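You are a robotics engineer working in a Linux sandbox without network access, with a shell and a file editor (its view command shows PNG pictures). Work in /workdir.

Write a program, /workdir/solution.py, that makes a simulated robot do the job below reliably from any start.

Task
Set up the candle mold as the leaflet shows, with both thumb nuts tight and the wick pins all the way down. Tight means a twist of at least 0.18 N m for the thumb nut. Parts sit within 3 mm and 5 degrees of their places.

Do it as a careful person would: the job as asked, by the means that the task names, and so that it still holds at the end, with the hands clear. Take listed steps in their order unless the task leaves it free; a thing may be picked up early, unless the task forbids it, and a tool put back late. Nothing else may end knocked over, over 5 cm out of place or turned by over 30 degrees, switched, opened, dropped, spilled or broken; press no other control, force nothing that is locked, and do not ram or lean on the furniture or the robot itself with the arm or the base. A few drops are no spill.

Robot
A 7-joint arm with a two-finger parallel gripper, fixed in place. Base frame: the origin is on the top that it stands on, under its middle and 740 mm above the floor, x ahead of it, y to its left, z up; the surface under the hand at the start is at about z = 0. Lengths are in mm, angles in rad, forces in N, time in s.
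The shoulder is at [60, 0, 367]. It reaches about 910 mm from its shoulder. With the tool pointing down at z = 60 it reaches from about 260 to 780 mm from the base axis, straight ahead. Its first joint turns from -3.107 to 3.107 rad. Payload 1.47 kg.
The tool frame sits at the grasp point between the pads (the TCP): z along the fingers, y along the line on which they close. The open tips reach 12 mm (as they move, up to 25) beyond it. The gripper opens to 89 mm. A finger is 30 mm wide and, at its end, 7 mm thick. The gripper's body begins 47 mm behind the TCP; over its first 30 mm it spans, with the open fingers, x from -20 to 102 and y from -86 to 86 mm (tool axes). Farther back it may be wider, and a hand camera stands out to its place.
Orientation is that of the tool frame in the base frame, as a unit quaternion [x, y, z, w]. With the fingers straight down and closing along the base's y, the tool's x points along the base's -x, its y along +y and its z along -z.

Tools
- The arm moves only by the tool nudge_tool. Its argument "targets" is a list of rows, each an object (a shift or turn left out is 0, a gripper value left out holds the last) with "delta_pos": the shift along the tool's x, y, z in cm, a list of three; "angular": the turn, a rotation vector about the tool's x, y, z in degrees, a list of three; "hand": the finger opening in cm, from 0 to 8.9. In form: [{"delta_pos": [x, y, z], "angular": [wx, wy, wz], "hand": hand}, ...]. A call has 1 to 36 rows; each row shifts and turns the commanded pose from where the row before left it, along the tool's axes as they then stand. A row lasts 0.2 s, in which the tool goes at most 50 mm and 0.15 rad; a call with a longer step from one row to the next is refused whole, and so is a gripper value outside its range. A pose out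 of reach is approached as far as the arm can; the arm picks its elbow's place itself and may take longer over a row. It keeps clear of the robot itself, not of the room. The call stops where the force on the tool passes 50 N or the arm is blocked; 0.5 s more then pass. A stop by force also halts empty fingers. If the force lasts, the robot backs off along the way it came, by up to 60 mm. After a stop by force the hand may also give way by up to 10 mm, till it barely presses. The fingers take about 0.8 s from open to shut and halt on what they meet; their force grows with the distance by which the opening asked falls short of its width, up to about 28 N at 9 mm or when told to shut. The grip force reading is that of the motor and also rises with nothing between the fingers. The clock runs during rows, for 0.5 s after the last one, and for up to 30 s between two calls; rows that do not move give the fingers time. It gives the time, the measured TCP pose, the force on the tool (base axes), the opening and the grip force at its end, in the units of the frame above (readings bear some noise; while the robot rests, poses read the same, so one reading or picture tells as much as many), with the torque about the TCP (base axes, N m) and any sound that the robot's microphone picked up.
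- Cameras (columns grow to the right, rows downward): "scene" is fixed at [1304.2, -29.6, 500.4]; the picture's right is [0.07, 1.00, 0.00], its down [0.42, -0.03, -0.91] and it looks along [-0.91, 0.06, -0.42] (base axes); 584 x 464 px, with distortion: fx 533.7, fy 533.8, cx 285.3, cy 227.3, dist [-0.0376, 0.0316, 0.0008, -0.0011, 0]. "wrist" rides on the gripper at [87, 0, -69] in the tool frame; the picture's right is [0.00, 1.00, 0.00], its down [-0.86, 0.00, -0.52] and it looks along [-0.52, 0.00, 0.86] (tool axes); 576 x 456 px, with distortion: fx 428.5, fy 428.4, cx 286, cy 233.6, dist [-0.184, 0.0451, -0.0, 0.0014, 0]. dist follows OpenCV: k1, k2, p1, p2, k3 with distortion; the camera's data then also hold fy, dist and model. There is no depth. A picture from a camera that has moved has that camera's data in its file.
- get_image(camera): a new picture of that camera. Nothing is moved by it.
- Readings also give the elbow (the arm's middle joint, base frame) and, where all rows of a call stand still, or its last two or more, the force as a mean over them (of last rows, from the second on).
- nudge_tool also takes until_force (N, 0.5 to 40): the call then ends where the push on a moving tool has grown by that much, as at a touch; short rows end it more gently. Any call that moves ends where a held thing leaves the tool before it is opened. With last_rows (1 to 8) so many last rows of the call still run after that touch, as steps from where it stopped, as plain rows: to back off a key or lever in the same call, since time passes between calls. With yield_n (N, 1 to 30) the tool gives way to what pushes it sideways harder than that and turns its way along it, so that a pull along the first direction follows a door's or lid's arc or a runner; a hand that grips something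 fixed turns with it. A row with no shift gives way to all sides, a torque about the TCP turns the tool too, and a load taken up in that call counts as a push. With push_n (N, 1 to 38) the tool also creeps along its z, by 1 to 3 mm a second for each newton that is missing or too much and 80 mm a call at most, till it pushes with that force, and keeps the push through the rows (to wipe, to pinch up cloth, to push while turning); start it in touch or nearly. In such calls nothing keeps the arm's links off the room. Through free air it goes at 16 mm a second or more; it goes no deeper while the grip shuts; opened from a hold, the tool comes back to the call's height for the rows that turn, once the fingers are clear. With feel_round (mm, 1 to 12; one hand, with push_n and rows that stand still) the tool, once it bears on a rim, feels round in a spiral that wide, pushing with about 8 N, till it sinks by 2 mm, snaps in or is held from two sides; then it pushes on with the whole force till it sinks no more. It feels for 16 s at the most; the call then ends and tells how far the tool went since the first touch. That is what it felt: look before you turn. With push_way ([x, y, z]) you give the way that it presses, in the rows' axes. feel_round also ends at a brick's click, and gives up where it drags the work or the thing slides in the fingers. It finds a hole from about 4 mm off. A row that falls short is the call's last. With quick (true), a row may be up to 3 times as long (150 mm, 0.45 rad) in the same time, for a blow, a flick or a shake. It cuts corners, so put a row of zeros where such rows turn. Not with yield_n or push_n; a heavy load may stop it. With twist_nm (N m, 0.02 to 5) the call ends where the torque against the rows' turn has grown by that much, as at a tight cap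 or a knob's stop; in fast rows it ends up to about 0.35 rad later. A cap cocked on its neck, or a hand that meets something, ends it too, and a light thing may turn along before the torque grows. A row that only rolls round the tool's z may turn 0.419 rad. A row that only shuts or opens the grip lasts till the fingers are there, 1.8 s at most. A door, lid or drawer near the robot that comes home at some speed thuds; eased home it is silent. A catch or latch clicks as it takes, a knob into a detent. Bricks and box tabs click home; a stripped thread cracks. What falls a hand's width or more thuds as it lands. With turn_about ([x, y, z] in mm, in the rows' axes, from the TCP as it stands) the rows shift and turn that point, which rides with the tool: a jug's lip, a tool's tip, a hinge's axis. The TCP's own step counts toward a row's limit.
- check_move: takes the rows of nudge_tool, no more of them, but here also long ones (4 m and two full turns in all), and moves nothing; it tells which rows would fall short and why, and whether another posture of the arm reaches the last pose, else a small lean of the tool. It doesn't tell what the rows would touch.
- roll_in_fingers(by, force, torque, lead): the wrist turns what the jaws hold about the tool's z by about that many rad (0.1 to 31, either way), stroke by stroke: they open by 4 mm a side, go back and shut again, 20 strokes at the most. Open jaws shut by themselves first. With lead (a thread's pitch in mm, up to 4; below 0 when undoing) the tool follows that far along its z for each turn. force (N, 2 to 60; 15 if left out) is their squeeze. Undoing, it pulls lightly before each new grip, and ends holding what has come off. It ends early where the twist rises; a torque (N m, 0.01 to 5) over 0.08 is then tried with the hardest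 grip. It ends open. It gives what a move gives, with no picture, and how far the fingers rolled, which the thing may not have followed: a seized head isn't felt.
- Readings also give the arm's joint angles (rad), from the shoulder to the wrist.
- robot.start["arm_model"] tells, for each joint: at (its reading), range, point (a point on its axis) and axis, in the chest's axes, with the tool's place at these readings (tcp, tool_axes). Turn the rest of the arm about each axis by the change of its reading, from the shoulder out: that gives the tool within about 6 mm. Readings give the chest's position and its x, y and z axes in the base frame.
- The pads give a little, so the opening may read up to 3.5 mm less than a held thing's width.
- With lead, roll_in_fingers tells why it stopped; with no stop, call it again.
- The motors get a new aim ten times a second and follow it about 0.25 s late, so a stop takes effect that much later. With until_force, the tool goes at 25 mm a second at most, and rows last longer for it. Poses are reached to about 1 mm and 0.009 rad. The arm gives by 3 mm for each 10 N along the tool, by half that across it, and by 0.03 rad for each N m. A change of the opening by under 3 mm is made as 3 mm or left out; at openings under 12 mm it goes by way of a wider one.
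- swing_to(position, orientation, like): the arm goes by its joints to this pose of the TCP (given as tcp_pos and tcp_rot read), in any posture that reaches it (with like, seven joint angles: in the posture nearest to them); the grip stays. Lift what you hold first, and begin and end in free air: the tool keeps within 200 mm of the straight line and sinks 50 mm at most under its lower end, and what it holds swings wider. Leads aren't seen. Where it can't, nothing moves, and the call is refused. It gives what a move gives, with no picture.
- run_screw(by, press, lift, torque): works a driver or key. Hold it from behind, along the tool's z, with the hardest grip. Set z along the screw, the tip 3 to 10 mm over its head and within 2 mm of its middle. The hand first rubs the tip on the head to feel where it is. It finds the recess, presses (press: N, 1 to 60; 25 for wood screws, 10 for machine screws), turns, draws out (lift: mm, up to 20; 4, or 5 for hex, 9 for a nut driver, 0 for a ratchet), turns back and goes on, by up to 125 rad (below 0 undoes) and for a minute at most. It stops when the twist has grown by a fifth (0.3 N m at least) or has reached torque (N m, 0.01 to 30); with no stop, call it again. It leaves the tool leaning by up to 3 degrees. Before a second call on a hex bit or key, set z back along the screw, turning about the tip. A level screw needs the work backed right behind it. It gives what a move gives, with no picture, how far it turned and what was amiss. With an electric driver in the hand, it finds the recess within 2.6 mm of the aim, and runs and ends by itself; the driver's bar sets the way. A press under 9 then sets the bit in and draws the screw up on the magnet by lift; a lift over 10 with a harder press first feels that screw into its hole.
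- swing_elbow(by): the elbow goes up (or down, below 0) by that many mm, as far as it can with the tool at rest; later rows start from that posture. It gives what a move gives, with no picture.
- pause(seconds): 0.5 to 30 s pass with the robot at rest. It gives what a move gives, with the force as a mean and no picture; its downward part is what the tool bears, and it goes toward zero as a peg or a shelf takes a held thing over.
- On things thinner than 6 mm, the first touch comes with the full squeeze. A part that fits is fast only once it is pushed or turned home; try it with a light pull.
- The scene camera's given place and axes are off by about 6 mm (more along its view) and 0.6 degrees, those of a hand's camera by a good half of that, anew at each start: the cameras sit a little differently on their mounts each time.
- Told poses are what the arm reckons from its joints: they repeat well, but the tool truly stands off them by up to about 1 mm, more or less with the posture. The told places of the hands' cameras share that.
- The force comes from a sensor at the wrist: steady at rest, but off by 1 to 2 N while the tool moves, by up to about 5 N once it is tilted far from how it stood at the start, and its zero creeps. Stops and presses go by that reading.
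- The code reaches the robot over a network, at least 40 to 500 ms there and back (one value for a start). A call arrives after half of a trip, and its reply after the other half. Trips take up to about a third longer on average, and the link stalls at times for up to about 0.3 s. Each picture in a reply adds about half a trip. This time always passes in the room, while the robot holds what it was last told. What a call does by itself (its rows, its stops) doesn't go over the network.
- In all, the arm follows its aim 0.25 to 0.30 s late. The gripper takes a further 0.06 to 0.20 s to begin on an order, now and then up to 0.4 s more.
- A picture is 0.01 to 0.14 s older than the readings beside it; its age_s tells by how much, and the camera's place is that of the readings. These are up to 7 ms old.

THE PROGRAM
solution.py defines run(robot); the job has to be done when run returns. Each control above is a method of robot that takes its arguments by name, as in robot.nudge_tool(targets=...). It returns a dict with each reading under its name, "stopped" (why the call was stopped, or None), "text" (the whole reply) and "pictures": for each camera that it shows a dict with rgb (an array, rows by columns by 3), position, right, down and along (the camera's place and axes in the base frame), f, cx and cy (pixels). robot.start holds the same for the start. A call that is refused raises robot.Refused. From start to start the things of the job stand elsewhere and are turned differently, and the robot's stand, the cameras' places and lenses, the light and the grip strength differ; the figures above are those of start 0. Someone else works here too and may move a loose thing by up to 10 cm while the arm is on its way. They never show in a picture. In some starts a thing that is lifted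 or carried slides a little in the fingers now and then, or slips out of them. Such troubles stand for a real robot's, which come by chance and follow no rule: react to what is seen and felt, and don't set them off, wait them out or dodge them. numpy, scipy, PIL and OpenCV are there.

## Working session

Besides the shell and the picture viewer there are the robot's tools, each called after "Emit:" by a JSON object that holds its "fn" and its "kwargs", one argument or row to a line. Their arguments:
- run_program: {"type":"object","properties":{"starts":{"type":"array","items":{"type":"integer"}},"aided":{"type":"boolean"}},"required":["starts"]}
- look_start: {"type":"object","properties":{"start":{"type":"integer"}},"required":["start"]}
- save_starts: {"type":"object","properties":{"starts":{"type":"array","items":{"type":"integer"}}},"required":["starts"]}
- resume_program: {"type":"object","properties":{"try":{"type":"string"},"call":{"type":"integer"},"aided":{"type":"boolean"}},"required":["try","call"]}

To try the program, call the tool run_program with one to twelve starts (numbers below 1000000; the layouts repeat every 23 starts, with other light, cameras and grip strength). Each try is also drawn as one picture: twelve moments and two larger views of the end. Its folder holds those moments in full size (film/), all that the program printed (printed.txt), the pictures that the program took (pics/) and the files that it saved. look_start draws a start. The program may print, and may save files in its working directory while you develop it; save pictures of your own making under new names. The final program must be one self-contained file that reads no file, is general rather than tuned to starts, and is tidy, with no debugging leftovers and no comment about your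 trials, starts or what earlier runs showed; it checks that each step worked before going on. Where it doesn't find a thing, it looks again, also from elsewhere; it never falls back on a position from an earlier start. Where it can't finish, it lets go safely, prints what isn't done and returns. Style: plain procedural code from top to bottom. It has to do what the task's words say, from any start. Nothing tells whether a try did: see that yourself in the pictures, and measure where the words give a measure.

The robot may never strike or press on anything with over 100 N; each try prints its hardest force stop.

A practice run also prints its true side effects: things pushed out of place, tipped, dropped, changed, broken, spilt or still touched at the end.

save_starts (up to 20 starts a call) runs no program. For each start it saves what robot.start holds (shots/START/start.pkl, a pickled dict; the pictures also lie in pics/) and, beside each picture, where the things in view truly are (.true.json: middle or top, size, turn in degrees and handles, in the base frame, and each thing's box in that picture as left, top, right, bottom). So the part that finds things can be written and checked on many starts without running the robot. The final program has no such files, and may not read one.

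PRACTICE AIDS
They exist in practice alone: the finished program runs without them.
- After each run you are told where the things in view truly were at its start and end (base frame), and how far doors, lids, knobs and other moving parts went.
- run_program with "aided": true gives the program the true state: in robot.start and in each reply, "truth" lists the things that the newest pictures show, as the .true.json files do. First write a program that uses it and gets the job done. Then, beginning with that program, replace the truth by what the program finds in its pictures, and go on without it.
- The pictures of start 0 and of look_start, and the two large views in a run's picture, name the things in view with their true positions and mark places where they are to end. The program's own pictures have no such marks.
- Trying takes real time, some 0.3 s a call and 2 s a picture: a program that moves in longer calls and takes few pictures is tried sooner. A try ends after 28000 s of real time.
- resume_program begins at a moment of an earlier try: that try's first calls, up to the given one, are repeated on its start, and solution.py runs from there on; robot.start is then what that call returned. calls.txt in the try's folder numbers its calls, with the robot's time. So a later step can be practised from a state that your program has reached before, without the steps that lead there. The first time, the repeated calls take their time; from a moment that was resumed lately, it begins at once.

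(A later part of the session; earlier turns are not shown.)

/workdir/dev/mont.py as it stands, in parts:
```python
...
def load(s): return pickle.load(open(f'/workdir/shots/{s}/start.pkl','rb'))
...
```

View /workdir/view/m_scene0.png

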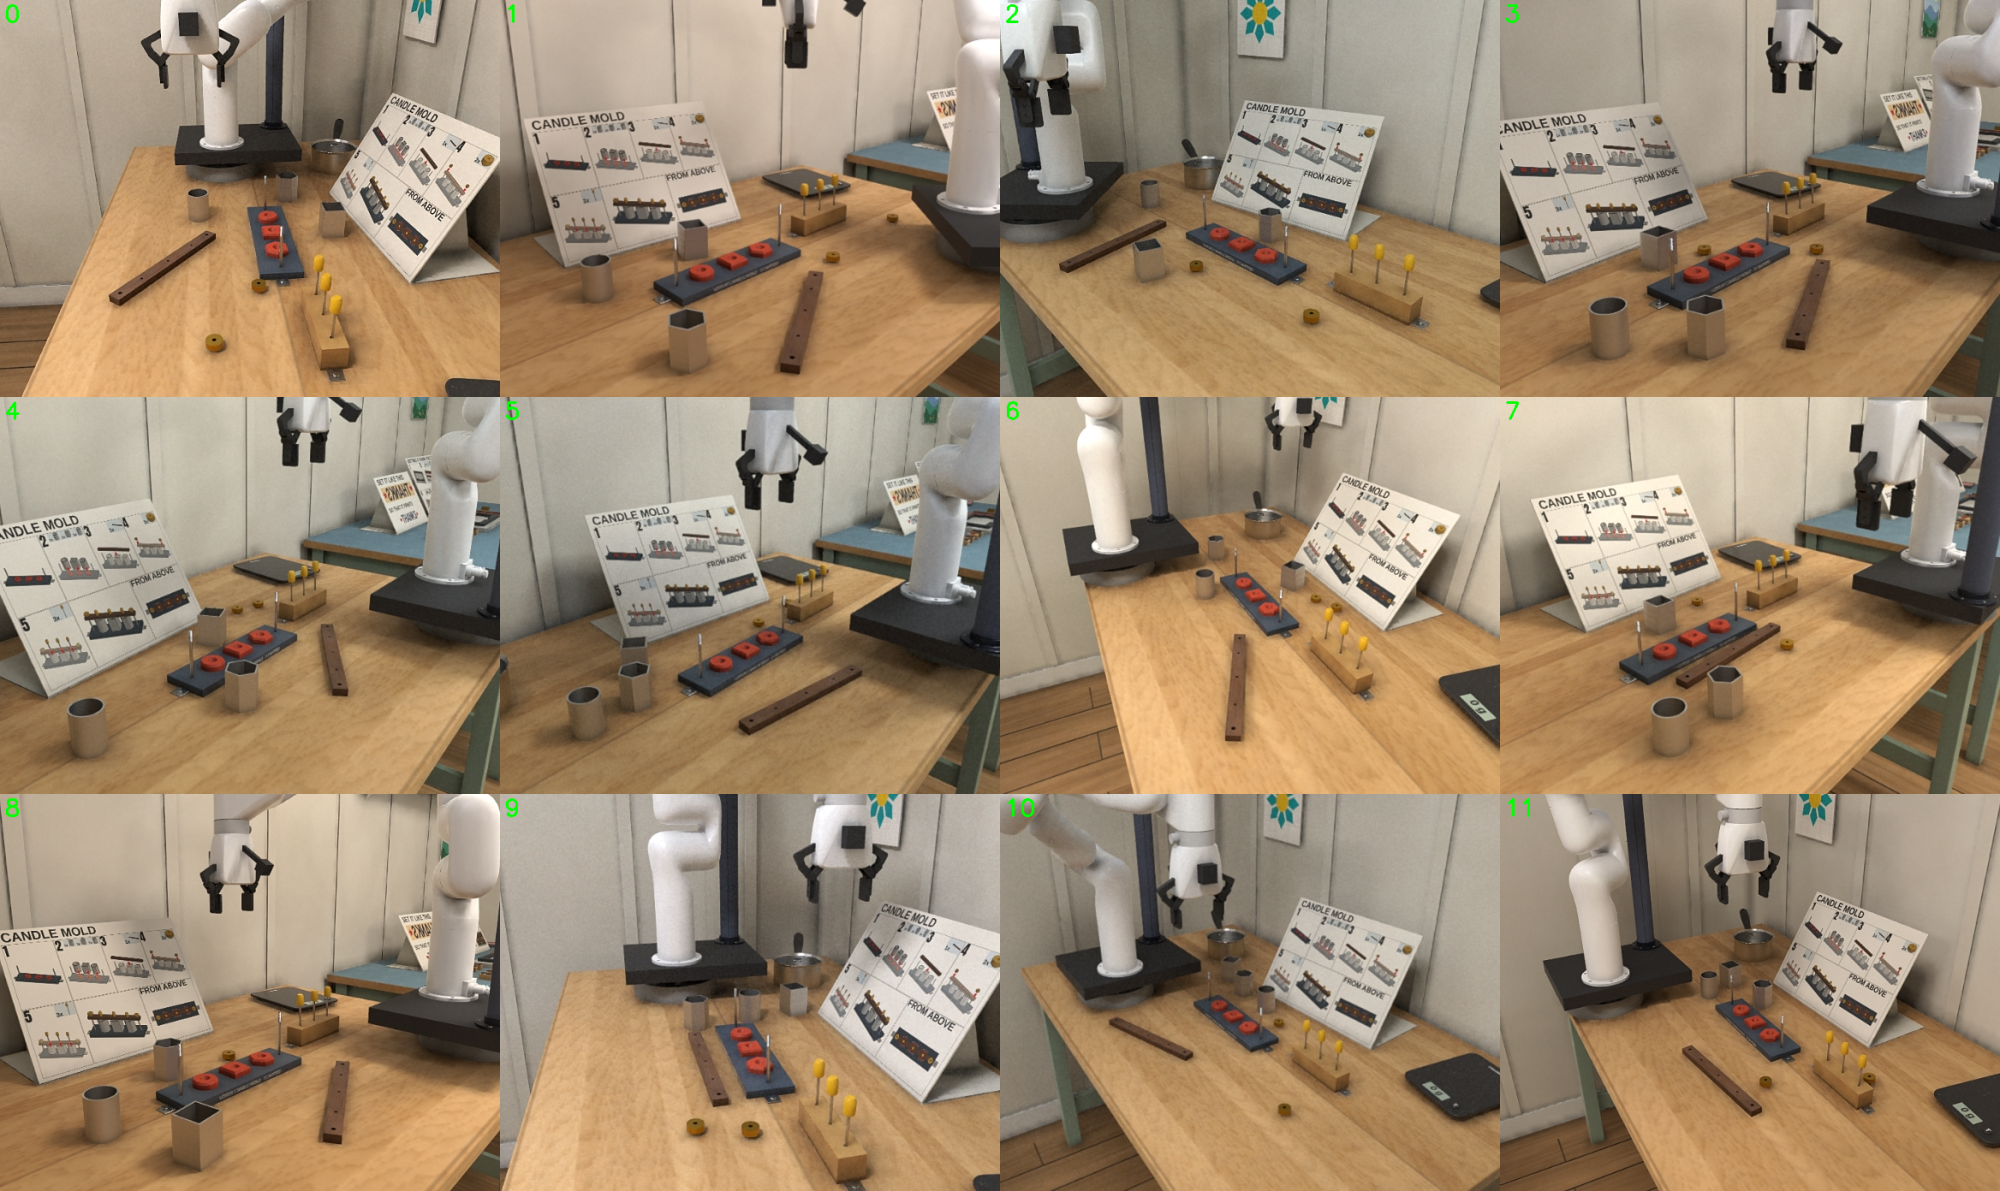

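View /workdir/view/m_scene1.png

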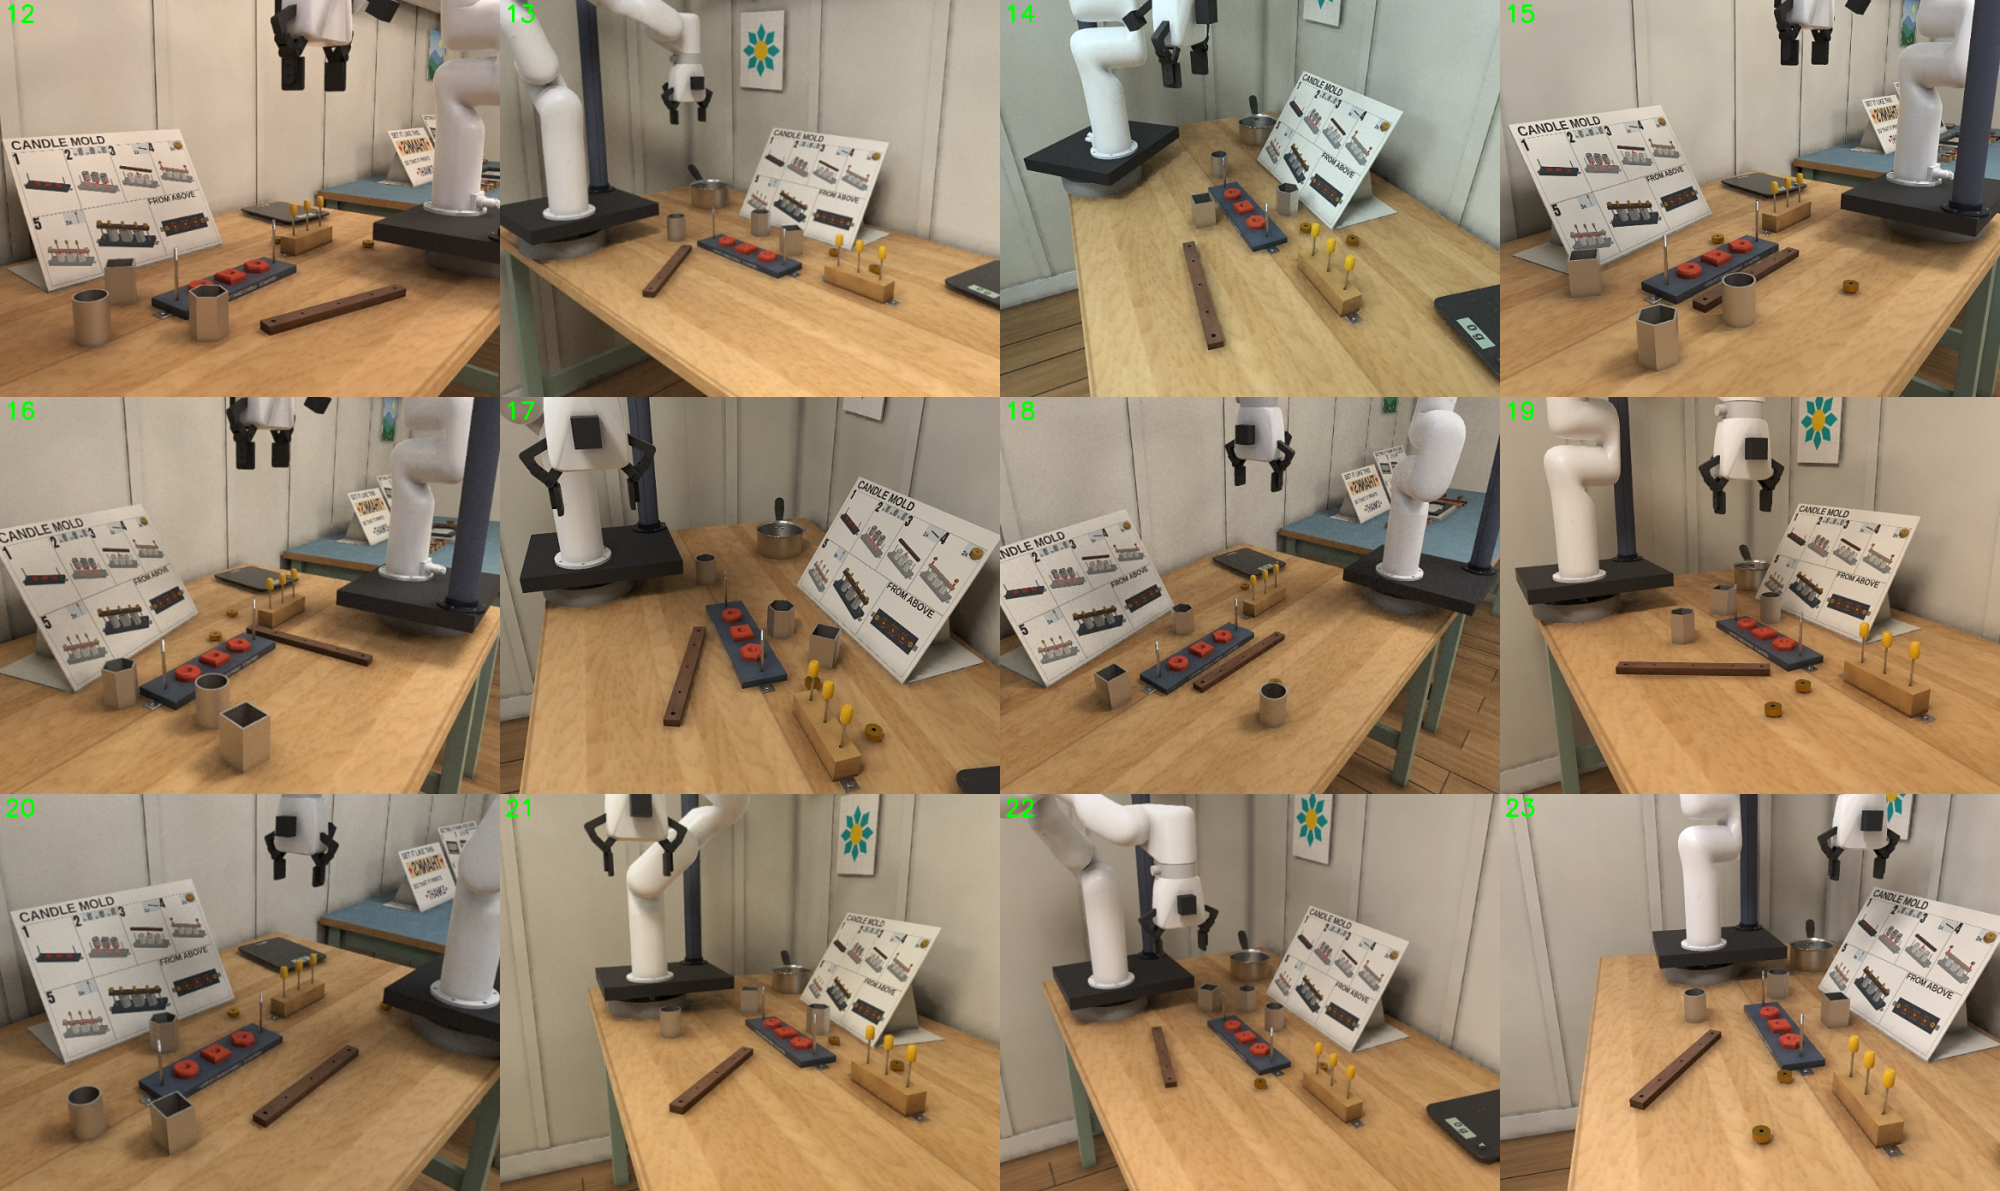

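View /workdir/view/m_wrist0.png

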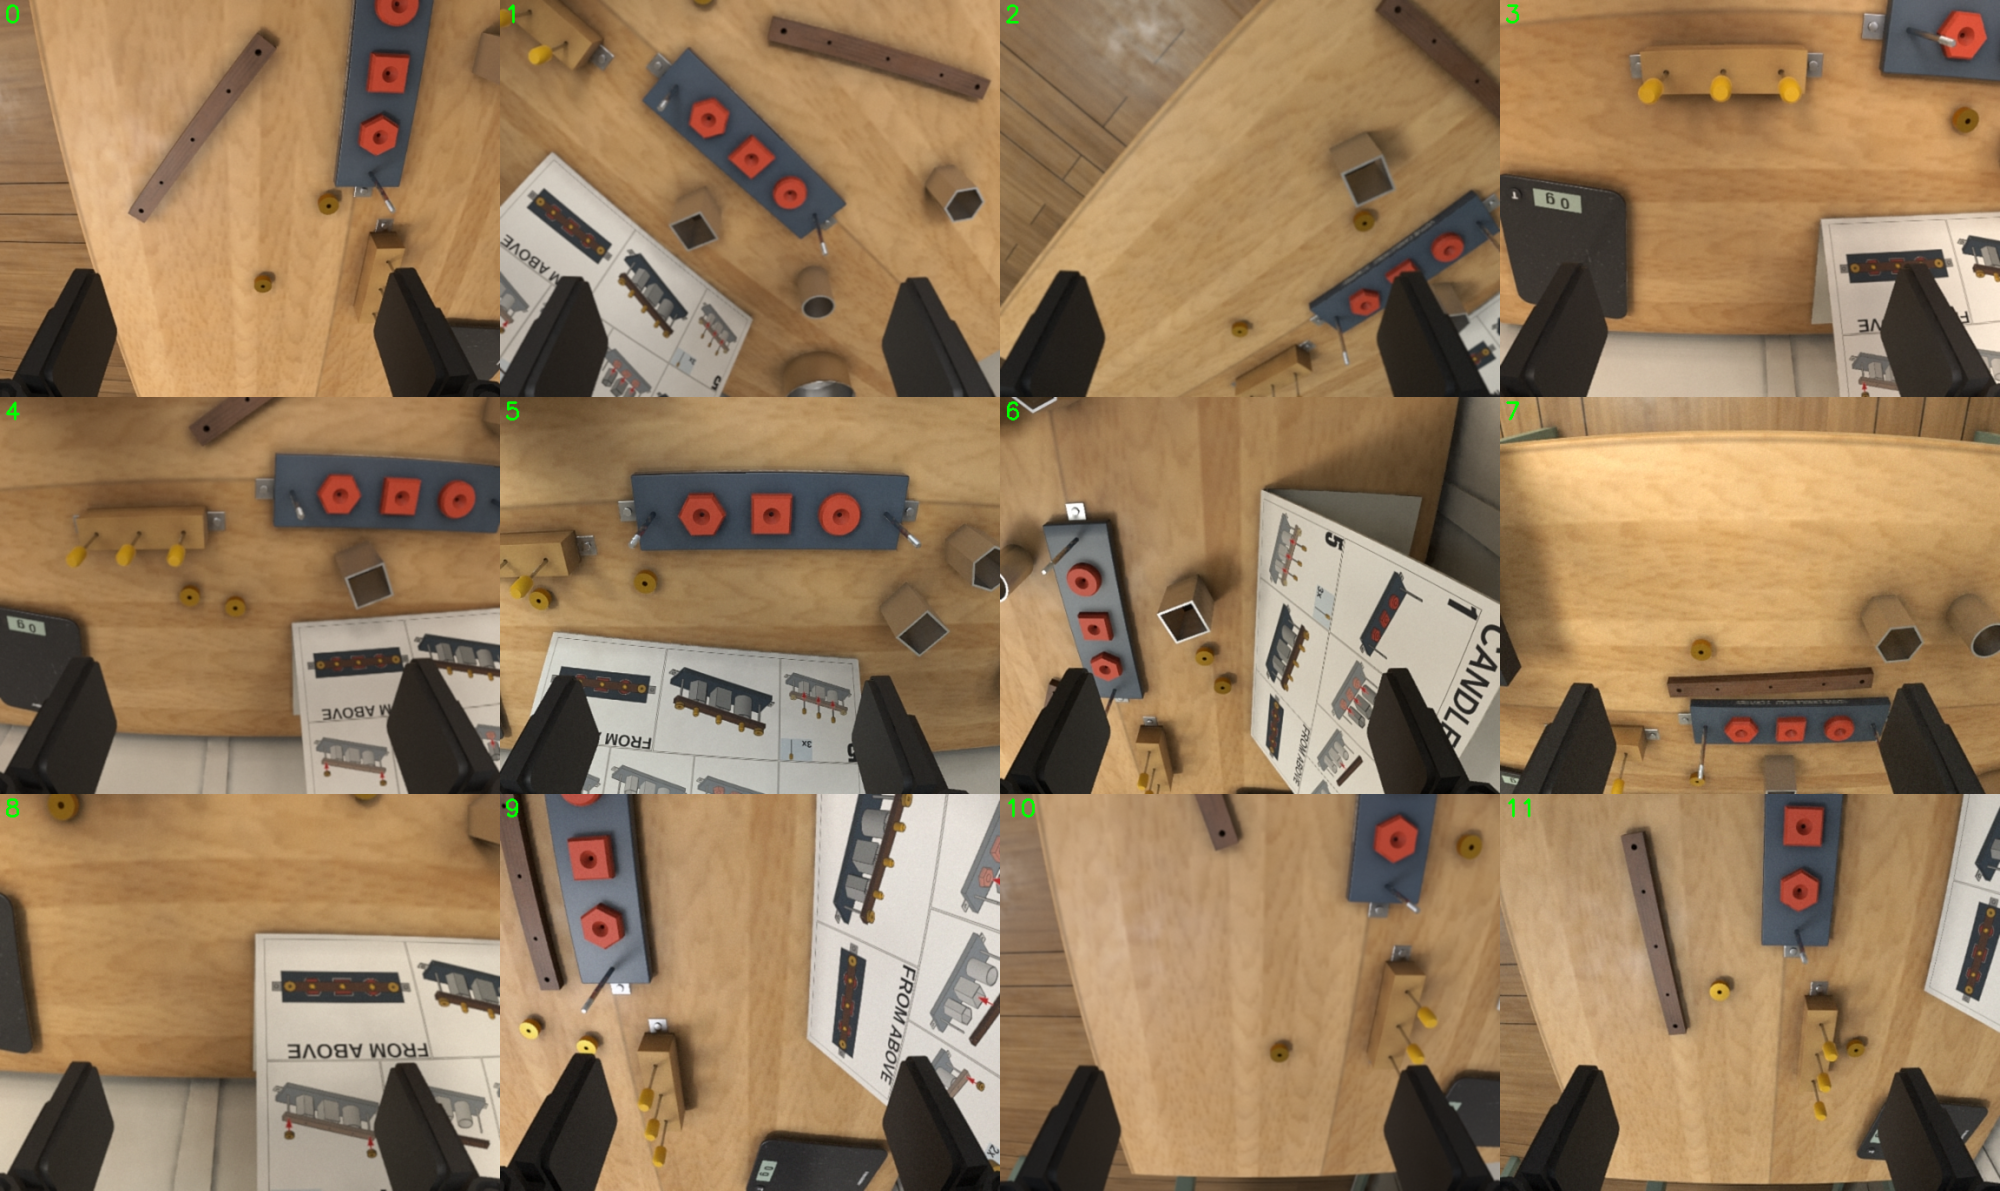

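View /workdir/view/m_wrist1.png

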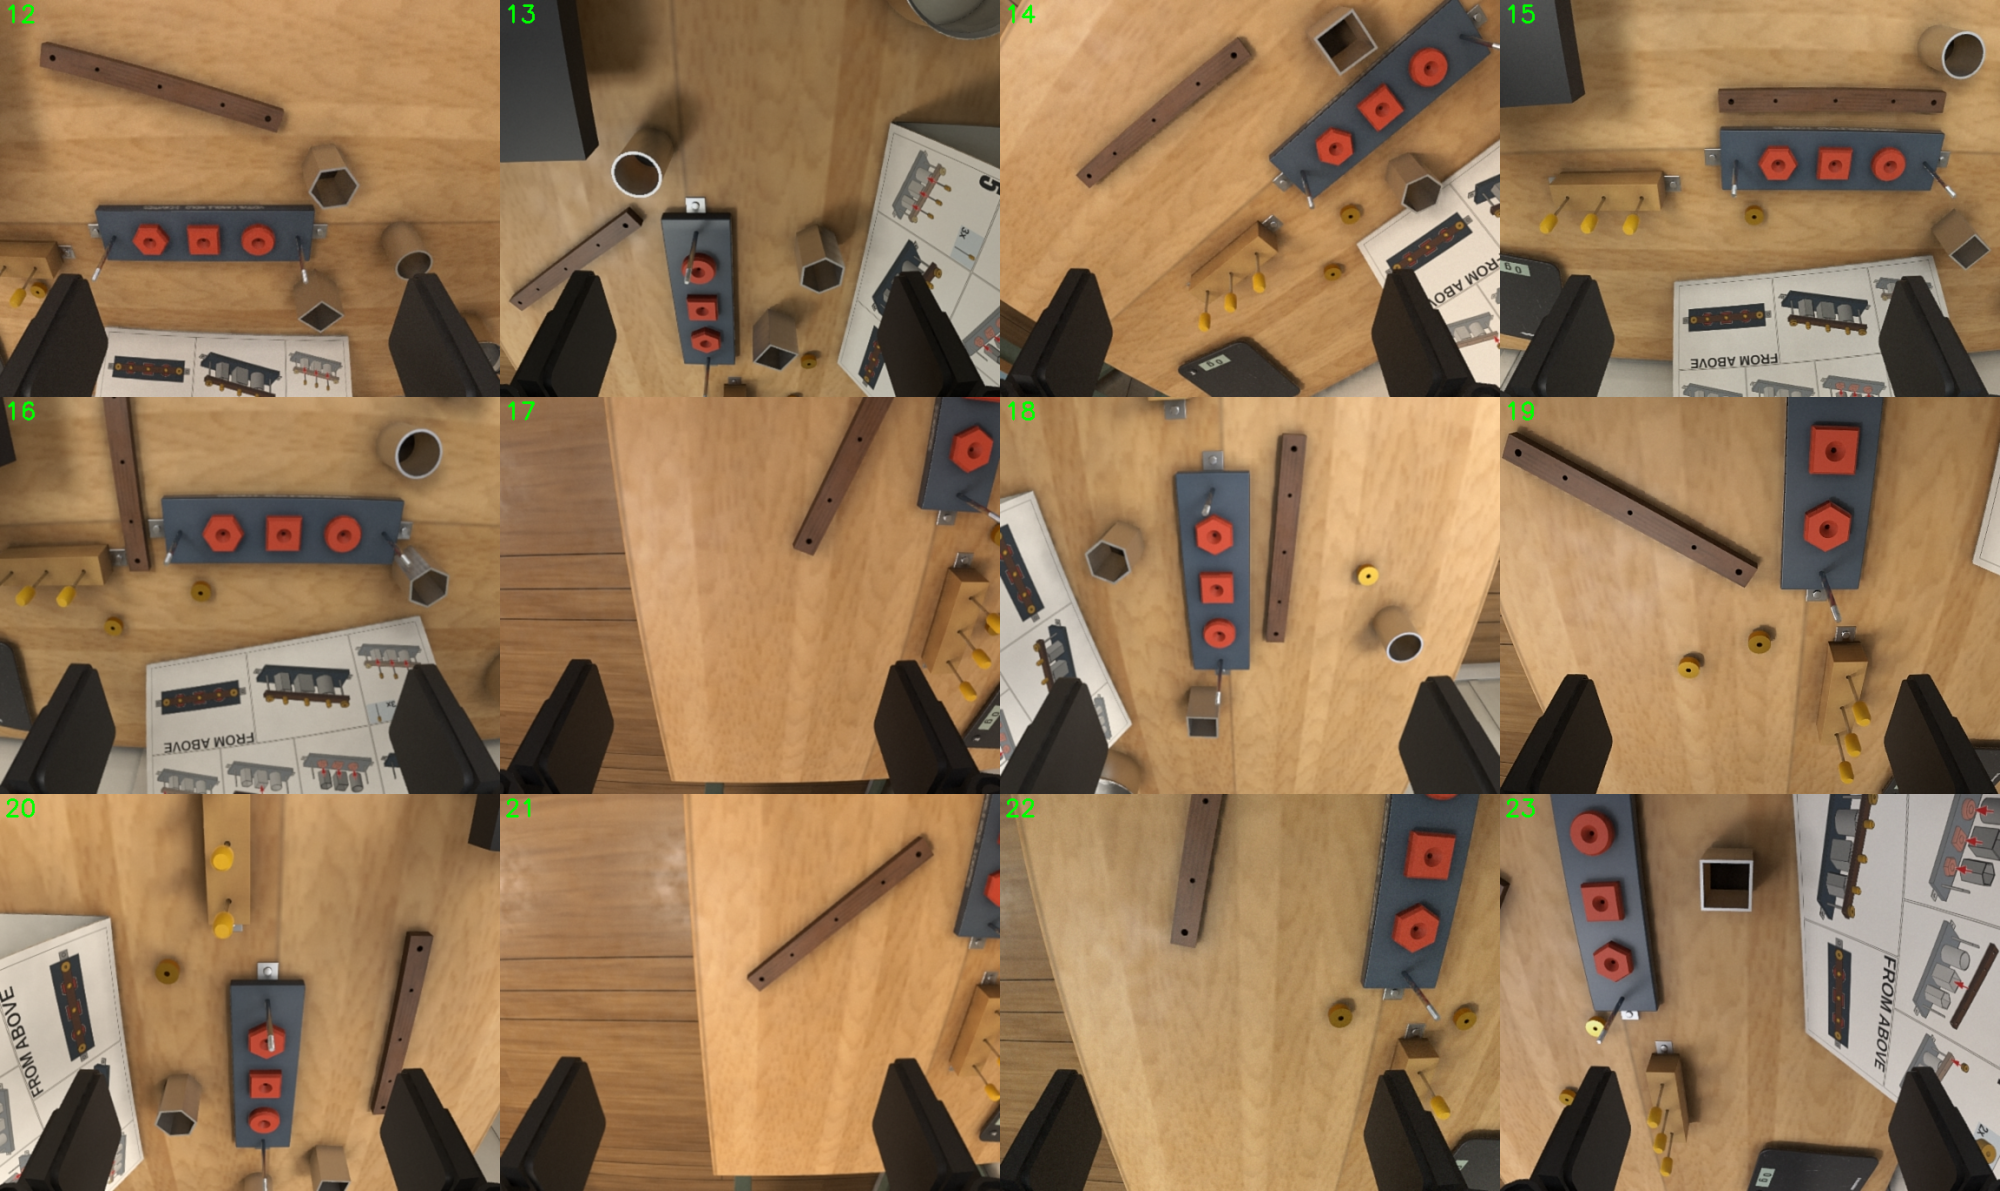

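```bash
cd /workdir && cat > dev/tab.py <<'E'
import json,pickle,numpy as np
for s in range(40):
    t=json.load(open(f'shots/{s}/pics/000_scene.true.json'))['things']
    d=pickle.load(open(f'shots/{s}/start.pkl','rb'))
    out=[]
    for x in t:
        n={'round mold tube':'R','square mold tube':'S','hexagonal mold tube':'H','wick bridge':'B','wick pin':'p','thumb nut':'n'}.get(x['name'],x['name'])
        out.append(f"{n}({x['centre'][0]:.0f},{x['centre'][1]:.0f}"+(f",{x['yaw']:.0f}" if n in 'SHB' else '')+")")
    print(s,' '.join(out))
    if s<3 or s==23: print([ (x['name'],x['size'],x['foot_top_z']) for x in t])
for s in range(0,40):
    d=pickle.load(open(f'shots/{s}/start.pkl','rb'))
    w=d['pictures']['wrist'];c=d['pictures']['scene']
    print(s,d['tcp_pos'],d['tcp_rot'],d['joint angles'],w['rgb'].shape,w['f'],w['dist'][:2],c['position'],c['f'],d['chest position'])
E
python3 dev/tab.py
python3 - <<'E'
import pickle,cv2
for s,b in [(1,(20,100,300,320)),(8,(0,130,260,350))]:
    im=pickle.load(open(f'/workdir/shots/{s}/start.pkl','rb'))['pictures']['scene']['rgb'][:,:,::-1]
    cv2.imwrite(f'/workdir/view/leaf{s}.png',cv2.resize(im[b[1]:b[3],b[0]:b[2]],None,fx=4.5,fy=4.5,interpolation=cv2.INTER_CUBIC))
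E
```

```text
0 R(322,-67) S(425,230,89) H(233,160,136) B(531,-125,142) p(697,134) p(749,133) p(802,134) n(764,-38) n(623,46)
[('round mold tube', [50.0, 50.0, 66.0], [0.0, 66.0]), ('square mold tube', [47.0, 47.0, 66.0], [0.0, 66.0]), ('hexagonal mold tube', [57.0, 49.0, 66.0], [0.0, 66.0]), ('wick bridge', [280.0, 26.0, 14.0], [0.0, 14.0]), ('wick pin', [16.0, 16.0, 105.0], [6.0, 112.0]), ('wick pin', [16.0, 16.0, 105.0], [6.0, 111.0]), ('wick pin', [16.0, 16.0, 105.0], [6.0, 111.0]), ('thumb nut', [27.0, 27.0, 15.0], [0.0, 15.0]), ('thumb nut', [27.0, 27.0, 15.0], [0.0, 15.0])]
1 R(745,211) S(608,38,-64) H(568,384,41) B(402,268,78) p(380,-93) p(343,-129) p(305,-167) n(166,-166) n(333,58)
[('round mold tube', [50.0, 50.0, 66.0], [0.0, 66.0]), ('square mold tube', [47.0, 47.0, 66.0], [0.0, 66.0]), ('hexagonal mold tube', [57.0, 49.0, 66.0], [0.0, 66.0]), ('wick bridge', [280.0, 26.0, 14.0], [0.0, 14.0]), ('wick pin', [16.0, 16.0, 105.0], [6.0, 112.0]), ('wick pin', [16.0, 16.0, 105.0], [6.0, 111.0]), ('wick pin', [16.0, 16.0, 105.0], [6.0, 111.0]), ('thumb nut', [27.0, 27.0, 15.0], [0.0, 15.0]), ('thumb nut', [27.0, 27.0, 15.0], [0.0, 15.0])]
2 R(229,137) S(314,-244,119) H(551,-68,36) B(213,-117,-123) p(694,-292) p(730,-329) p(768,-366) n(402,-221) n(613,-386)
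[('round mold tube', [50.0, 50.0, 66.0], [0.0, 66.0]), ('square mold tube', [47.0, 47.0, 66.0], [0.0, 66.0]), ('hexagonal mold tube', [57.0, 49.0, 66.0], [0.0, 66.0]), ('wick bridge', [280.0, 26.0, 14.0], [0.0, 14.0]), ('wick pin', [16.0, 16.0, 105.0], [6.0, 112.0]), ('wick pin', [16.0, 16.0, 105.0], [6.0, 111.0]), ('wick pin', [16.0, 16.0, 105.0], [6.0, 111.0]), ('thumb nut', [27.0, 27.0, 15.0], [0.0, 15.0]), ('thumb nut', [27.0, 27.0, 15.0], [0.0, 15.0])]
3 R(248,729) S(411,500,-88) H(151,646,135) B(114,442,114) p(334,203) p(333,151) p(334,98) n(215,267) n(382,410) kitchen scale tare button(471,-109) kitchen scale(565,-70)
4 R(284,791) S(387,415,115) H(189,570,-61) B(154,334,-56) p(334,203) p(333,151) p(334,98) n(433,197) n(450,257)
5 R(330,685) S(417,526,-39) H(334,588,-166) B(121,389,-100) p(334,103) p(333,51) p(334,-2) n(400,60) n(377,204) leaflet(575,258)
6 R(259,189) S(313,426,-157) H(47,303,169) B(601,128,153) p(597,334) p(649,333) p(702,334) n(410,439) n(468,463) leaflet(385,608) milk pan(-150,565)
7 R(101,767) S(408,538,88) H(104,654,156) B(214,518,-87) p(334,303) p(334,251) p(334,198) n(443,399) n(154,428)
8 R(248,764) S(106,708,-81) H(347,568,-167) B(65,435,-61) p(284,253) p(284,201) p(284,148) n(328,432) n(341,155) leaflet(573,546)
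9 R(251,142) S(229,255,-76) H(267,17,91) B(465,4,1) p(697,134) p(749,133) p(802,134) n(693,33) n(667,-45) leaflet(465,411)
10 R(336,309) S(104,342,-59) H(214,316,70) B(303,-30,-161) p(597,234) p(649,233) p(702,234) n(717,82) n(426,287)
11 R(118,276) S(84,363,-82) H(243,378,-137) B(497,116,6) p(597,334) p(649,333) p(702,334) n(663,398) n(563,196) leaflet(351,577)
12 R(304,722) S(395,610,140) H(192,603,-21) B(92,413,72) p(334,203) p(333,151) p(334,98) n(407,167) n(227,60)
13 R(171,247) S(456,395,61) H(301,442,-61) B(340,104,126) p(647,334) p(699,333) p(752,334) n(673,440) n(545,458) milk pan(-100,565) leaflet(347,606)
14 R(309,141) S(376,-101,-51) H(548,15,118) B(473,-314,127) p(658,-186) p(695,-223) p(733,-260) n(613,-55) n(721,-67)
15 R(95,616) S(356,704,51) H(114,760,-170) B(164,495,-89) p(284,253) p(284,201) p(284,148) n(328,398) n(4,428)
16 R(138,629) S(47,671,78) H(292,675,130) B(157,314,-179) p(284,253) p(283,201) p(284,148) n(329,395) n(388,262)
17 R(58,286) S(457,424,-42) H(340,381,-111) B(421,168,-21) p(597,334) p(649,333) p(702,334) n(663,411) n(524,371)
18 R(666,4) S(817,-272,88) H(542,-362,6) B(554,-157,177) p(353,-284) p(301,-283) p(248,-284) n(246,-399) n(587,-45)
19 R(329,388) S(210,322,35) H(347,149,40) B(508,100,-122) p(697,334) p(749,333) p(802,334) n(669,229) n(709,141) leaflet(354,558)
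20 R(712,-298) S(637,-186,-7) H(478,-408,97) B(385,-122,2) p(203,-334) p(151,-333) p(98,-334) n(30,-175) n(290,-405) leaflet(430,-574)
21 R(257,8) S(145,261,-26) H(369,346,179) B(527,32,-47) p(647,284) p(699,283) p(752,284) n(454,339) n(621,376)
22 R(353,353) S(152,255,-55) H(211,347,-87) B(358,39,168) p(647,284) p(699,283) p(752,284) n(591,340) n(584,181)
23 R(322,-67) S(425,230,89) H(233,160,136) B(531,-124,142) p(697,134) p(749,133) p(802,134) n(764,-38) n(623,46) leaflet(414,398)
[('round mold tube', [50.0, 50.0, 66.0], [0.0, 66.0]), ('square mold tube', [47.0, 47.0, 66.0], [0.0, 66.0]), ('hexagonal mold tube', [57.0, 49.0, 66.0], [0.0, 66.0]), ('wick bridge', [280.0, 26.0, 14.0], [0.0, 14.0]), ('wick pin', [16.0, 16.0, 105.0], [6.0, 112.0]), ('wick pin', [16.0, 16.0, 105.0], [6.0, 111.0]), ('wick pin', [16.0, 16.0, 105.0], [6.0, 111.0]), ('thumb nut', [27.0, 27.0, 15.0], [0.0, 15.0]), ('thumb nut', [27.0, 27.0, 15.0], [0.0, 15.0]), ('leaflet', [420.0, 193.0, 265.0], [0.0, 265.0])]
24 R(745,211) S(608,38,-64) H(568,384,41) B(402,268,78) p(380,-93) p(343,-129) p(305,-167) n(166,-166) n(333,58) leaflet(743,-95)
25 R(229,137) S(314,-244,119) H(551,-68,36) B(213,-117,-123) p(694,-292) p(730,-329) p(768,-366) n(402,-221) n(613,-386) leaflet(616,121)
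26 R(248,729) S(411,500,-88) H(151,646,135) B(114,442,114) p(334,203) p(333,151) p(334,98) n(215,267) n(382,410) kitchen scale tare button(471,-109) kitchen scale(565,-70)
27 R(284,791) S(387,415,115) H(189,570,-61) B(154,334,-56) p(334,203) p(333,151) p(334,98) n(433,197) n(450,257)
28 R(330,685) S(417,526,-39) H(334,588,-166) B(121,389,-100) p(334,103) p(333,51) p(334,-2) n(400,60) n(377,204) kitchen scale tare button(471,-209) leaflet(575,258) kitchen scale(565,-170)
29 R(259,189) S(313,426,-157) H(47,303,169) B(601,128,153) p(597,334) p(649,333) p(702,334) n(410,439) n(468,463) leaflet(385,608) milk pan(-150,565)
30 R(101,767) S(408,538,88) H(104,654,156) B(214,518,-87) p(334,303) p(334,251) p(334,198) n(443,399) n(154,428) leaflet(611,451)
31 R(248,764) S(106,708,-81) H(347,568,-167) B(65,435,-61) p(284,253) p(284,201) p(284,148) n(328,432) n(341,155)
32 R(251,142) S(229,255,-76) H(267,17,91) B(465,4,1) p(697,134) p(749,133) p(802,134) n(693,33) n(667,-45) leaflet(465,411)
33 R(336,309) S(104,342,-59) H(214,316,70) B(303,-30,-161) p(597,234) p(649,233) p(702,234) n(717,82) n(426,287) leaflet(431,481)
34 R(118,276) S(84,363,-82) H(243,378,-137) B(497,116,6) p(597,334) p(649,333) p(702,334) n(664,398) n(563,195) leaflet(351,577)
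35 R(304,722) S(395,610,140) H(192,603,-21) B(92,413,72) p(334,203) p(333,151) p(334,98) n(407,167) n(227,60) leaflet(601,465)
36 R(171,247) S(456,395,61) H(301,442,-61) B(340,104,126) p(647,334) p(699,333) p(752,334) n(673,440) n(545,458)
37 R(309,141) S(376,-101,-51) H(548,15,118) B(473,-314,127) p(658,-186) p(695,-223) p(733,-260) n(613,-55) n(721,-67) leaflet(594,183)
38 R(95,616) S(356,704,51) H(114,760,-170) B(164,495,-89) p(284,253) p(284,201) p(284,148) n(328,398) n(4,428)
39 R(138,629) S(48,671,78) H(292,675,130) B(157,314,-179) p(284,253) p(284,201) p(284,148) n(329,394) n(388,262) leaflet(513,524)
0 [459.1, -59.9, 351.3] [-0.001, 1.0, 0.0, 0.0] [-1.684, -0.911, 1.134, 2.152, 0.801, 1.513, 2.318] (456, 576, 3) 428.5 [-0.184   0.0451] [1304.2  -29.6  500.4] 533.7 [-0.1, -0.0, 366.9]
1 [418.8, 106.6, 383.1] [0.001, 1.0, -0.002, -0.001] [1.548, -0.73, -0.949, 2.19, -0.578, 1.457, -2.321] (456, 576, 3) 428.5 [-0.184   0.0451] [459.7 989.  434.5] 601.4 [0.0, -0.0, 367.2]
2 [216.7, -373.8, 340.5] [0.0, 1.0, 0.0, 0.0] [-1.276, -0.223, 0.094, 2.236, 0.023, 1.127, 1.948] (456, 576, 3) 428.5 [-0.184   0.0451] [  525.5 -1033.1   458.3] 532.2 [0.1, -0.0, 367.1]
3 [347.4, 169.9, 313.4] [0.002, 1.0, 0.0, 0.001] [0.942, -0.487, -0.368, 2.512, -0.192, 1.094, -2.436] (456, 576, 3) 428.5 [-0.184   0.0451] [-276.4 1073.3  396.6] 601.4 [0.1, -0.1, 367.0]
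4 [265.5, 278.7, 367.2] [0.0, 1.0, 0.0, 0.0] [0.794, -0.449, 0.12, 2.353, 0.056, 1.234, -2.257] (456, 576, 3) 428.5 [-0.184   0.0451] [-253.1 1132.7  439.9] 594.5 [0.0, -0.1, 367.1]
5 [265.6, 315.7, 323.8] [0.001, 1.0, 0.001, 0.0] [0.846, -0.311, 0.136, 2.365, 0.047, 1.084, -2.187] (456, 576, 3) 428.5 [-0.184   0.0451] [-245.1  985.3  462.1] 547.9 [0.0, -0.1, 367.1]
6 [153.2, 497.9, 352.2] [0.0, 1.0, 0.0, -0.001] [1.29, 0.108, 0.101, 1.838, -0.009, 1.196, -1.749] (456, 576, 3) 428.5 [-0.184   0.0451] [1124.6 -108.1  532.5] 457.2 [-0.0, -0.0, 367.2]
7 [-51.4, 486.2, 313.2] [0.0, 1.0, 0.002, 0.001] [1.696, 0.108, 0.105, 1.953, -0.014, 1.079, -1.333] (456, 576, 3) 428.5 [-0.184   0.0451] [-360.4 1119.9  476.3] 573.5 [-0.1, -0.0, 367.1]
8 [419.6, 327.1, 299.3] [0.0, 1.0, 0.0, 0.0] [0.627, 0.082, 0.113, 2.026, -0.01, 1.033, -2.395] (456, 576, 3) 428.5 [-0.184   0.0451] [-331.2 1073.6  358.4] 561.2 [-0.0, -0.0, 366.8]
9 [472.0, 249.3, 314.7] [0.001, 1.0, 0.0, 0.0] [0.3, 0.054, 0.25, 2.018, -0.016, 1.072, -2.585] (456, 576, 3) 428.5 [-0.184   0.0451] [1314.6 -123.8  440.9] 601.4 [0.1, -0.0, 367.0]
10 [461.3, 38.3, 354.1] [0.003, 1.0, 0.004, -0.001] [1.548, -0.794, -1.126, 2.161, -0.7, 1.431, -2.447] (456, 576, 3) 428.5 [-0.184   0.0451] [1359.8 -440.7  677.2] 601.4 [-0.0, -0.2, 367.0]
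11 [397.9, 235.4, 377.9] [-0.001, 1.0, 0.0, 0.0] [0.792, -0.223, -0.168, 2.128, -0.04, 1.236, -2.501] (456, 576, 3) 428.5 [-0.184   0.0451] [1320.3 -277.1  681. ] 601.4 [0.1, 0.1, 367.0]
12 [79.5, 510.0, 356.0] [0.0, 1.0, 0.001, 0.0] [1.436, 0.117, 0.101, 1.817, -0.012, 1.206, -1.6] (456, 576, 3) 428.5 [-0.184   0.0451] [-286.  1066.   328.2] 585.3 [-0.2, -0.0, 367.0]
13 [97.7, 354.9, 313.9] [0.0, 1.0, 0.0, 0.0] [1.274, -0.372, 0.176, 2.443, 0.073, 1.066, -1.738] (456, 576, 3) 428.5 [-0.184   0.0451] [1269.4 -539.7  480.4] 601.4 [0.1, 0.1, 367.0]
14 [417.5, -199.6, 376.2] [0.0, 1.0, 0.0, 0.0] [-0.918, -0.246, 0.368, 2.138, 0.093, 1.236, 2.552] (456, 576, 3) 428.5 [-0.184   0.0451] [ 760.  -817.2  527.4] 466.5 [-0.1, -0.0, 367.0]
15 [130.9, 390.9, 382.2] [0.0, 1.0, 0.0, 0.0] [1.262, -0.274, 0.115, 2.164, 0.033, 1.25, -1.778] (456, 576, 3) 428.5 [-0.184   0.0451] [-321.7 1128.7  385. ] 572.1 [0.2, 0.1, 367.0]
16 [164.1, 460.0, 373.6] [0.0, 1.0, 0.0, 0.0] [1.236, -0.019, 0.112, 1.929, 0.002, 1.232, -1.796] (456, 576, 3) 428.5 [-0.184   0.0451] [-258.  1074.4  394.1] 528.9 [0.0, 0.1, 367.1]
17 [459.9, 49.8, 344.7] [0.001, 1.0, -0.001, -0.001] [1.562, -0.764, -1.138, 2.183, -0.693, 1.395, -2.433] (456, 576, 3) 428.5 [-0.184   0.0451] [1131.    54.5  538.1] 558.1 [0.0, 0.1, 367.1]
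18 [448.3, -201.8, 381.4] [0.0, 1.0, 0.0, 0.0] [-0.874, -0.147, 0.37, 2.032, 0.056, 1.246, 2.616] (456, 576, 3) 428.5 [-0.184   0.0451] [1205.8  373.9  565.8] 509.7 [-0.1, 0.1, 367.1]
19 [486.5, 218.1, 296.2] [0.001, 1.0, 0.0, 0.0] [0.227, 0.065, 0.251, 2.058, -0.019, 1.021, -2.653] (456, 576, 3) 428.5 [-0.184   0.0451] [1245.2 -227.8  375.3] 547.6 [-0.2, 0.1, 367.0]
20 [191.2, -314.3, 307.1] [-0.001, 1.0, 0.0, 0.0] [-1.251, -0.421, 0.07, 2.508, 0.033, 1.052, 1.937] (456, 576, 3) 428.5 [-0.184   0.0451] [983.7 276.4 506.5] 585.7 [0.1, 0.2, 367.1]
21 [455.4, -80.5, 384.4] [-0.001, 1.0, 0.001, 0.0] [-1.698, -0.826, 1.084, 2.082, 0.709, 1.539, 2.321] (456, 576, 3) 428.5 [-0.184   0.0451] [1272.6 -224.4  383.2] 527.6 [0.1, -0.0, 367.1]
22 [434.5, 69.4, 292.9] [0.001, 1.0, 0.0, 0.0] [1.398, -0.599, -1.086, 2.377, -0.579, 1.143, -2.482] (456, 576, 3) 428.5 [-0.184   0.0451] [1414.5 -287.4  614.5] 601.4 [-0.1, -0.1, 366.9]
23 [427.5, 255.2, 331.0] [0.0, 1.0, 0.0, 0.0] [0.499, -0.073, 0.105, 2.112, 0.009, 1.103, -2.541] (456, 576, 3) 428.5 [-0.184   0.0451] [1296.9 -201.8  447.8] 541.5 [0.2, 0.0, 366.9]
24 [458.6, -66.5, 364.9] [0.0, 1.0, -0.001, 0.001] [-1.679, -0.869, 1.114, 2.128, 0.757, 1.515, 2.33] (456, 576, 3) 428.5 [-0.184   0.0451] [546.1 959.8 491.3] 579.6 [0.0, 0.0, 366.8]
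25 [459.2, -57.2, 335.2] [0.0, 1.0, -0.001, 0.0] [-1.67, -0.909, 1.162, 2.189, 0.815, 1.47, 2.323] (456, 576, 3) 428.5 [-0.184   0.0451] [  883.1 -1232.1   662.9] 601.4 [0.1, 0.1, 367.0]
26 [452.3, 97.6, 331.8] [0.001, 1.0, 0.0, 0.0] [1.618, -0.668, -1.147, 2.218, -0.627, 1.297, -2.377] (456, 576, 3) 428.5 [-0.184   0.0451] [ -26.5  588.  1029.3] 371.2 [-0.1, 0.0, 367.2]
27 [380.7, 143.8, 391.8] [0.0, 1.0, 0.0, 0.0] [1.232, -0.565, -0.641, 2.258, -0.333, 1.365, -2.402] (456, 576, 3) 428.5 [-0.184   0.0451] [-234.7 1111.5  521.3] 555.6 [-0.2, 0.0, 367.2]
28 [391.7, 9.9, 348.3] [0.0, 1.0, 0.001, 0.001] [0.939, -0.695, -0.735, 2.417, -0.461, 1.304, -2.683] (456, 576, 3) 428.5 [-0.184   0.0451] [-223.9 1038.9  334.8] 559.4 [-0.1, 0.1, 367.1]
29 [153.7, 511.0, 335.7] [-0.001, 1.0, 0.0, 0.0] [1.29, 0.161, 0.108, 1.82, -0.019, 1.161, -1.74] (456, 576, 3) 428.5 [-0.184   0.0451] [1055.  -243.8  518.8] 463.5 [-0.2, -0.1, 367.2]
30 [369.6, 279.0, 380.6] [0.001, 1.0, 0.0, 0.0] [0.674, -0.206, 0.056, 2.107, 0.012, 1.241, -2.417] (456, 576, 3) 428.5 [-0.184   0.0451] [-259.3 1232.7  344.9] 601.4 [-0.1, 0.1, 367.0]
31 [27.1, 370.0, 312.1] [0.0, 1.0, 0.0, 0.0] [1.587, -0.314, 0.068, 2.405, 0.024, 1.051, -1.503] (456, 576, 3) 428.5 [-0.184   0.0451] [-176.8 1143.1  492.2] 541.9 [-0.1, -0.0, 367.1]
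32 [456.5, 206.5, 365.3] [-0.002, 1.0, -0.002, 0.001] [0.449, -0.098, 0.033, 2.039, 0.0, 1.201, -2.665] (456, 576, 3) 428.5 [-0.184   0.0451] [1206.8 -427.5  364.6] 565.9 [-0.0, -0.0, 367.0]
33 [233.0, 305.6, 301.3] [0.0, 1.0, 0.0, 0.0] [0.925, -0.375, 0.122, 2.487, 0.052, 1.03, -2.131] (456, 576, 3) 428.5 [-0.184   0.0451] [1195.3 -127.6  427.4] 517.2 [0.0, 0.1, 367.0]
34 [337.9, 308.9, 327.8] [0.0, 1.0, 0.0, 0.0] [0.724, -0.178, 0.108, 2.231, 0.021, 1.089, -2.32] (456, 576, 3) 428.5 [-0.184   0.0451] [ 959.9 -287.8  448.4] 509.7 [0.1, -0.1, 367.1]
35 [449.0, 274.2, 382.9] [0.0, 1.0, 0.0, 0.0] [0.499, -0.009, 0.115, 1.89, 0.002, 1.26, -2.527] (456, 576, 3) 428.5 [-0.184   0.0451] [-336.7 1016.3  360.5] 566.8 [0.1, 0.1, 366.9]
36 [486.8, 218.7, 296.5] [0.0, 1.0, 0.0, 0.0] [0.227, 0.066, 0.251, 2.056, -0.019, 1.021, -2.653] (456, 576, 3) 428.5 [-0.184   0.0451] [1227.8   35.   471.7] 601.4 [0.1, 0.0, 367.0]
37 [474.6, 30.9, 355.1] [0.0, 1.0, 0.0, 0.0] [1.51, -0.674, -1.159, 2.128, -0.623, 1.368, -2.548] (456, 576, 3) 428.5 [-0.184   0.0451] [  398.4 -1264.7   433.6] 601.4 [-0.2, -0.2, 367.0]
38 [88.4, 359.9, 351.8] [0.002, 1.0, 0.0, 0.0] [1.309, -0.389, 0.161, 2.347, 0.066, 1.18, -1.705] (456, 576, 3) 428.5 [-0.184   0.0451] [-221.2 1179.6  417.8] 544.3 [0.1, -0.0, 367.3]
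39 [376.9, 378.5, 386.0] [0.0, 1.0, 0.0, 0.0] [0.75, 0.051, 0.127, 1.812, -0.007, 1.279, -2.262] (456, 576, 3) 428.5 [-0.184   0.0451] [-679.4 1119.6  564.8] 601.4 [-0.0, 0.0, 367.0]
```

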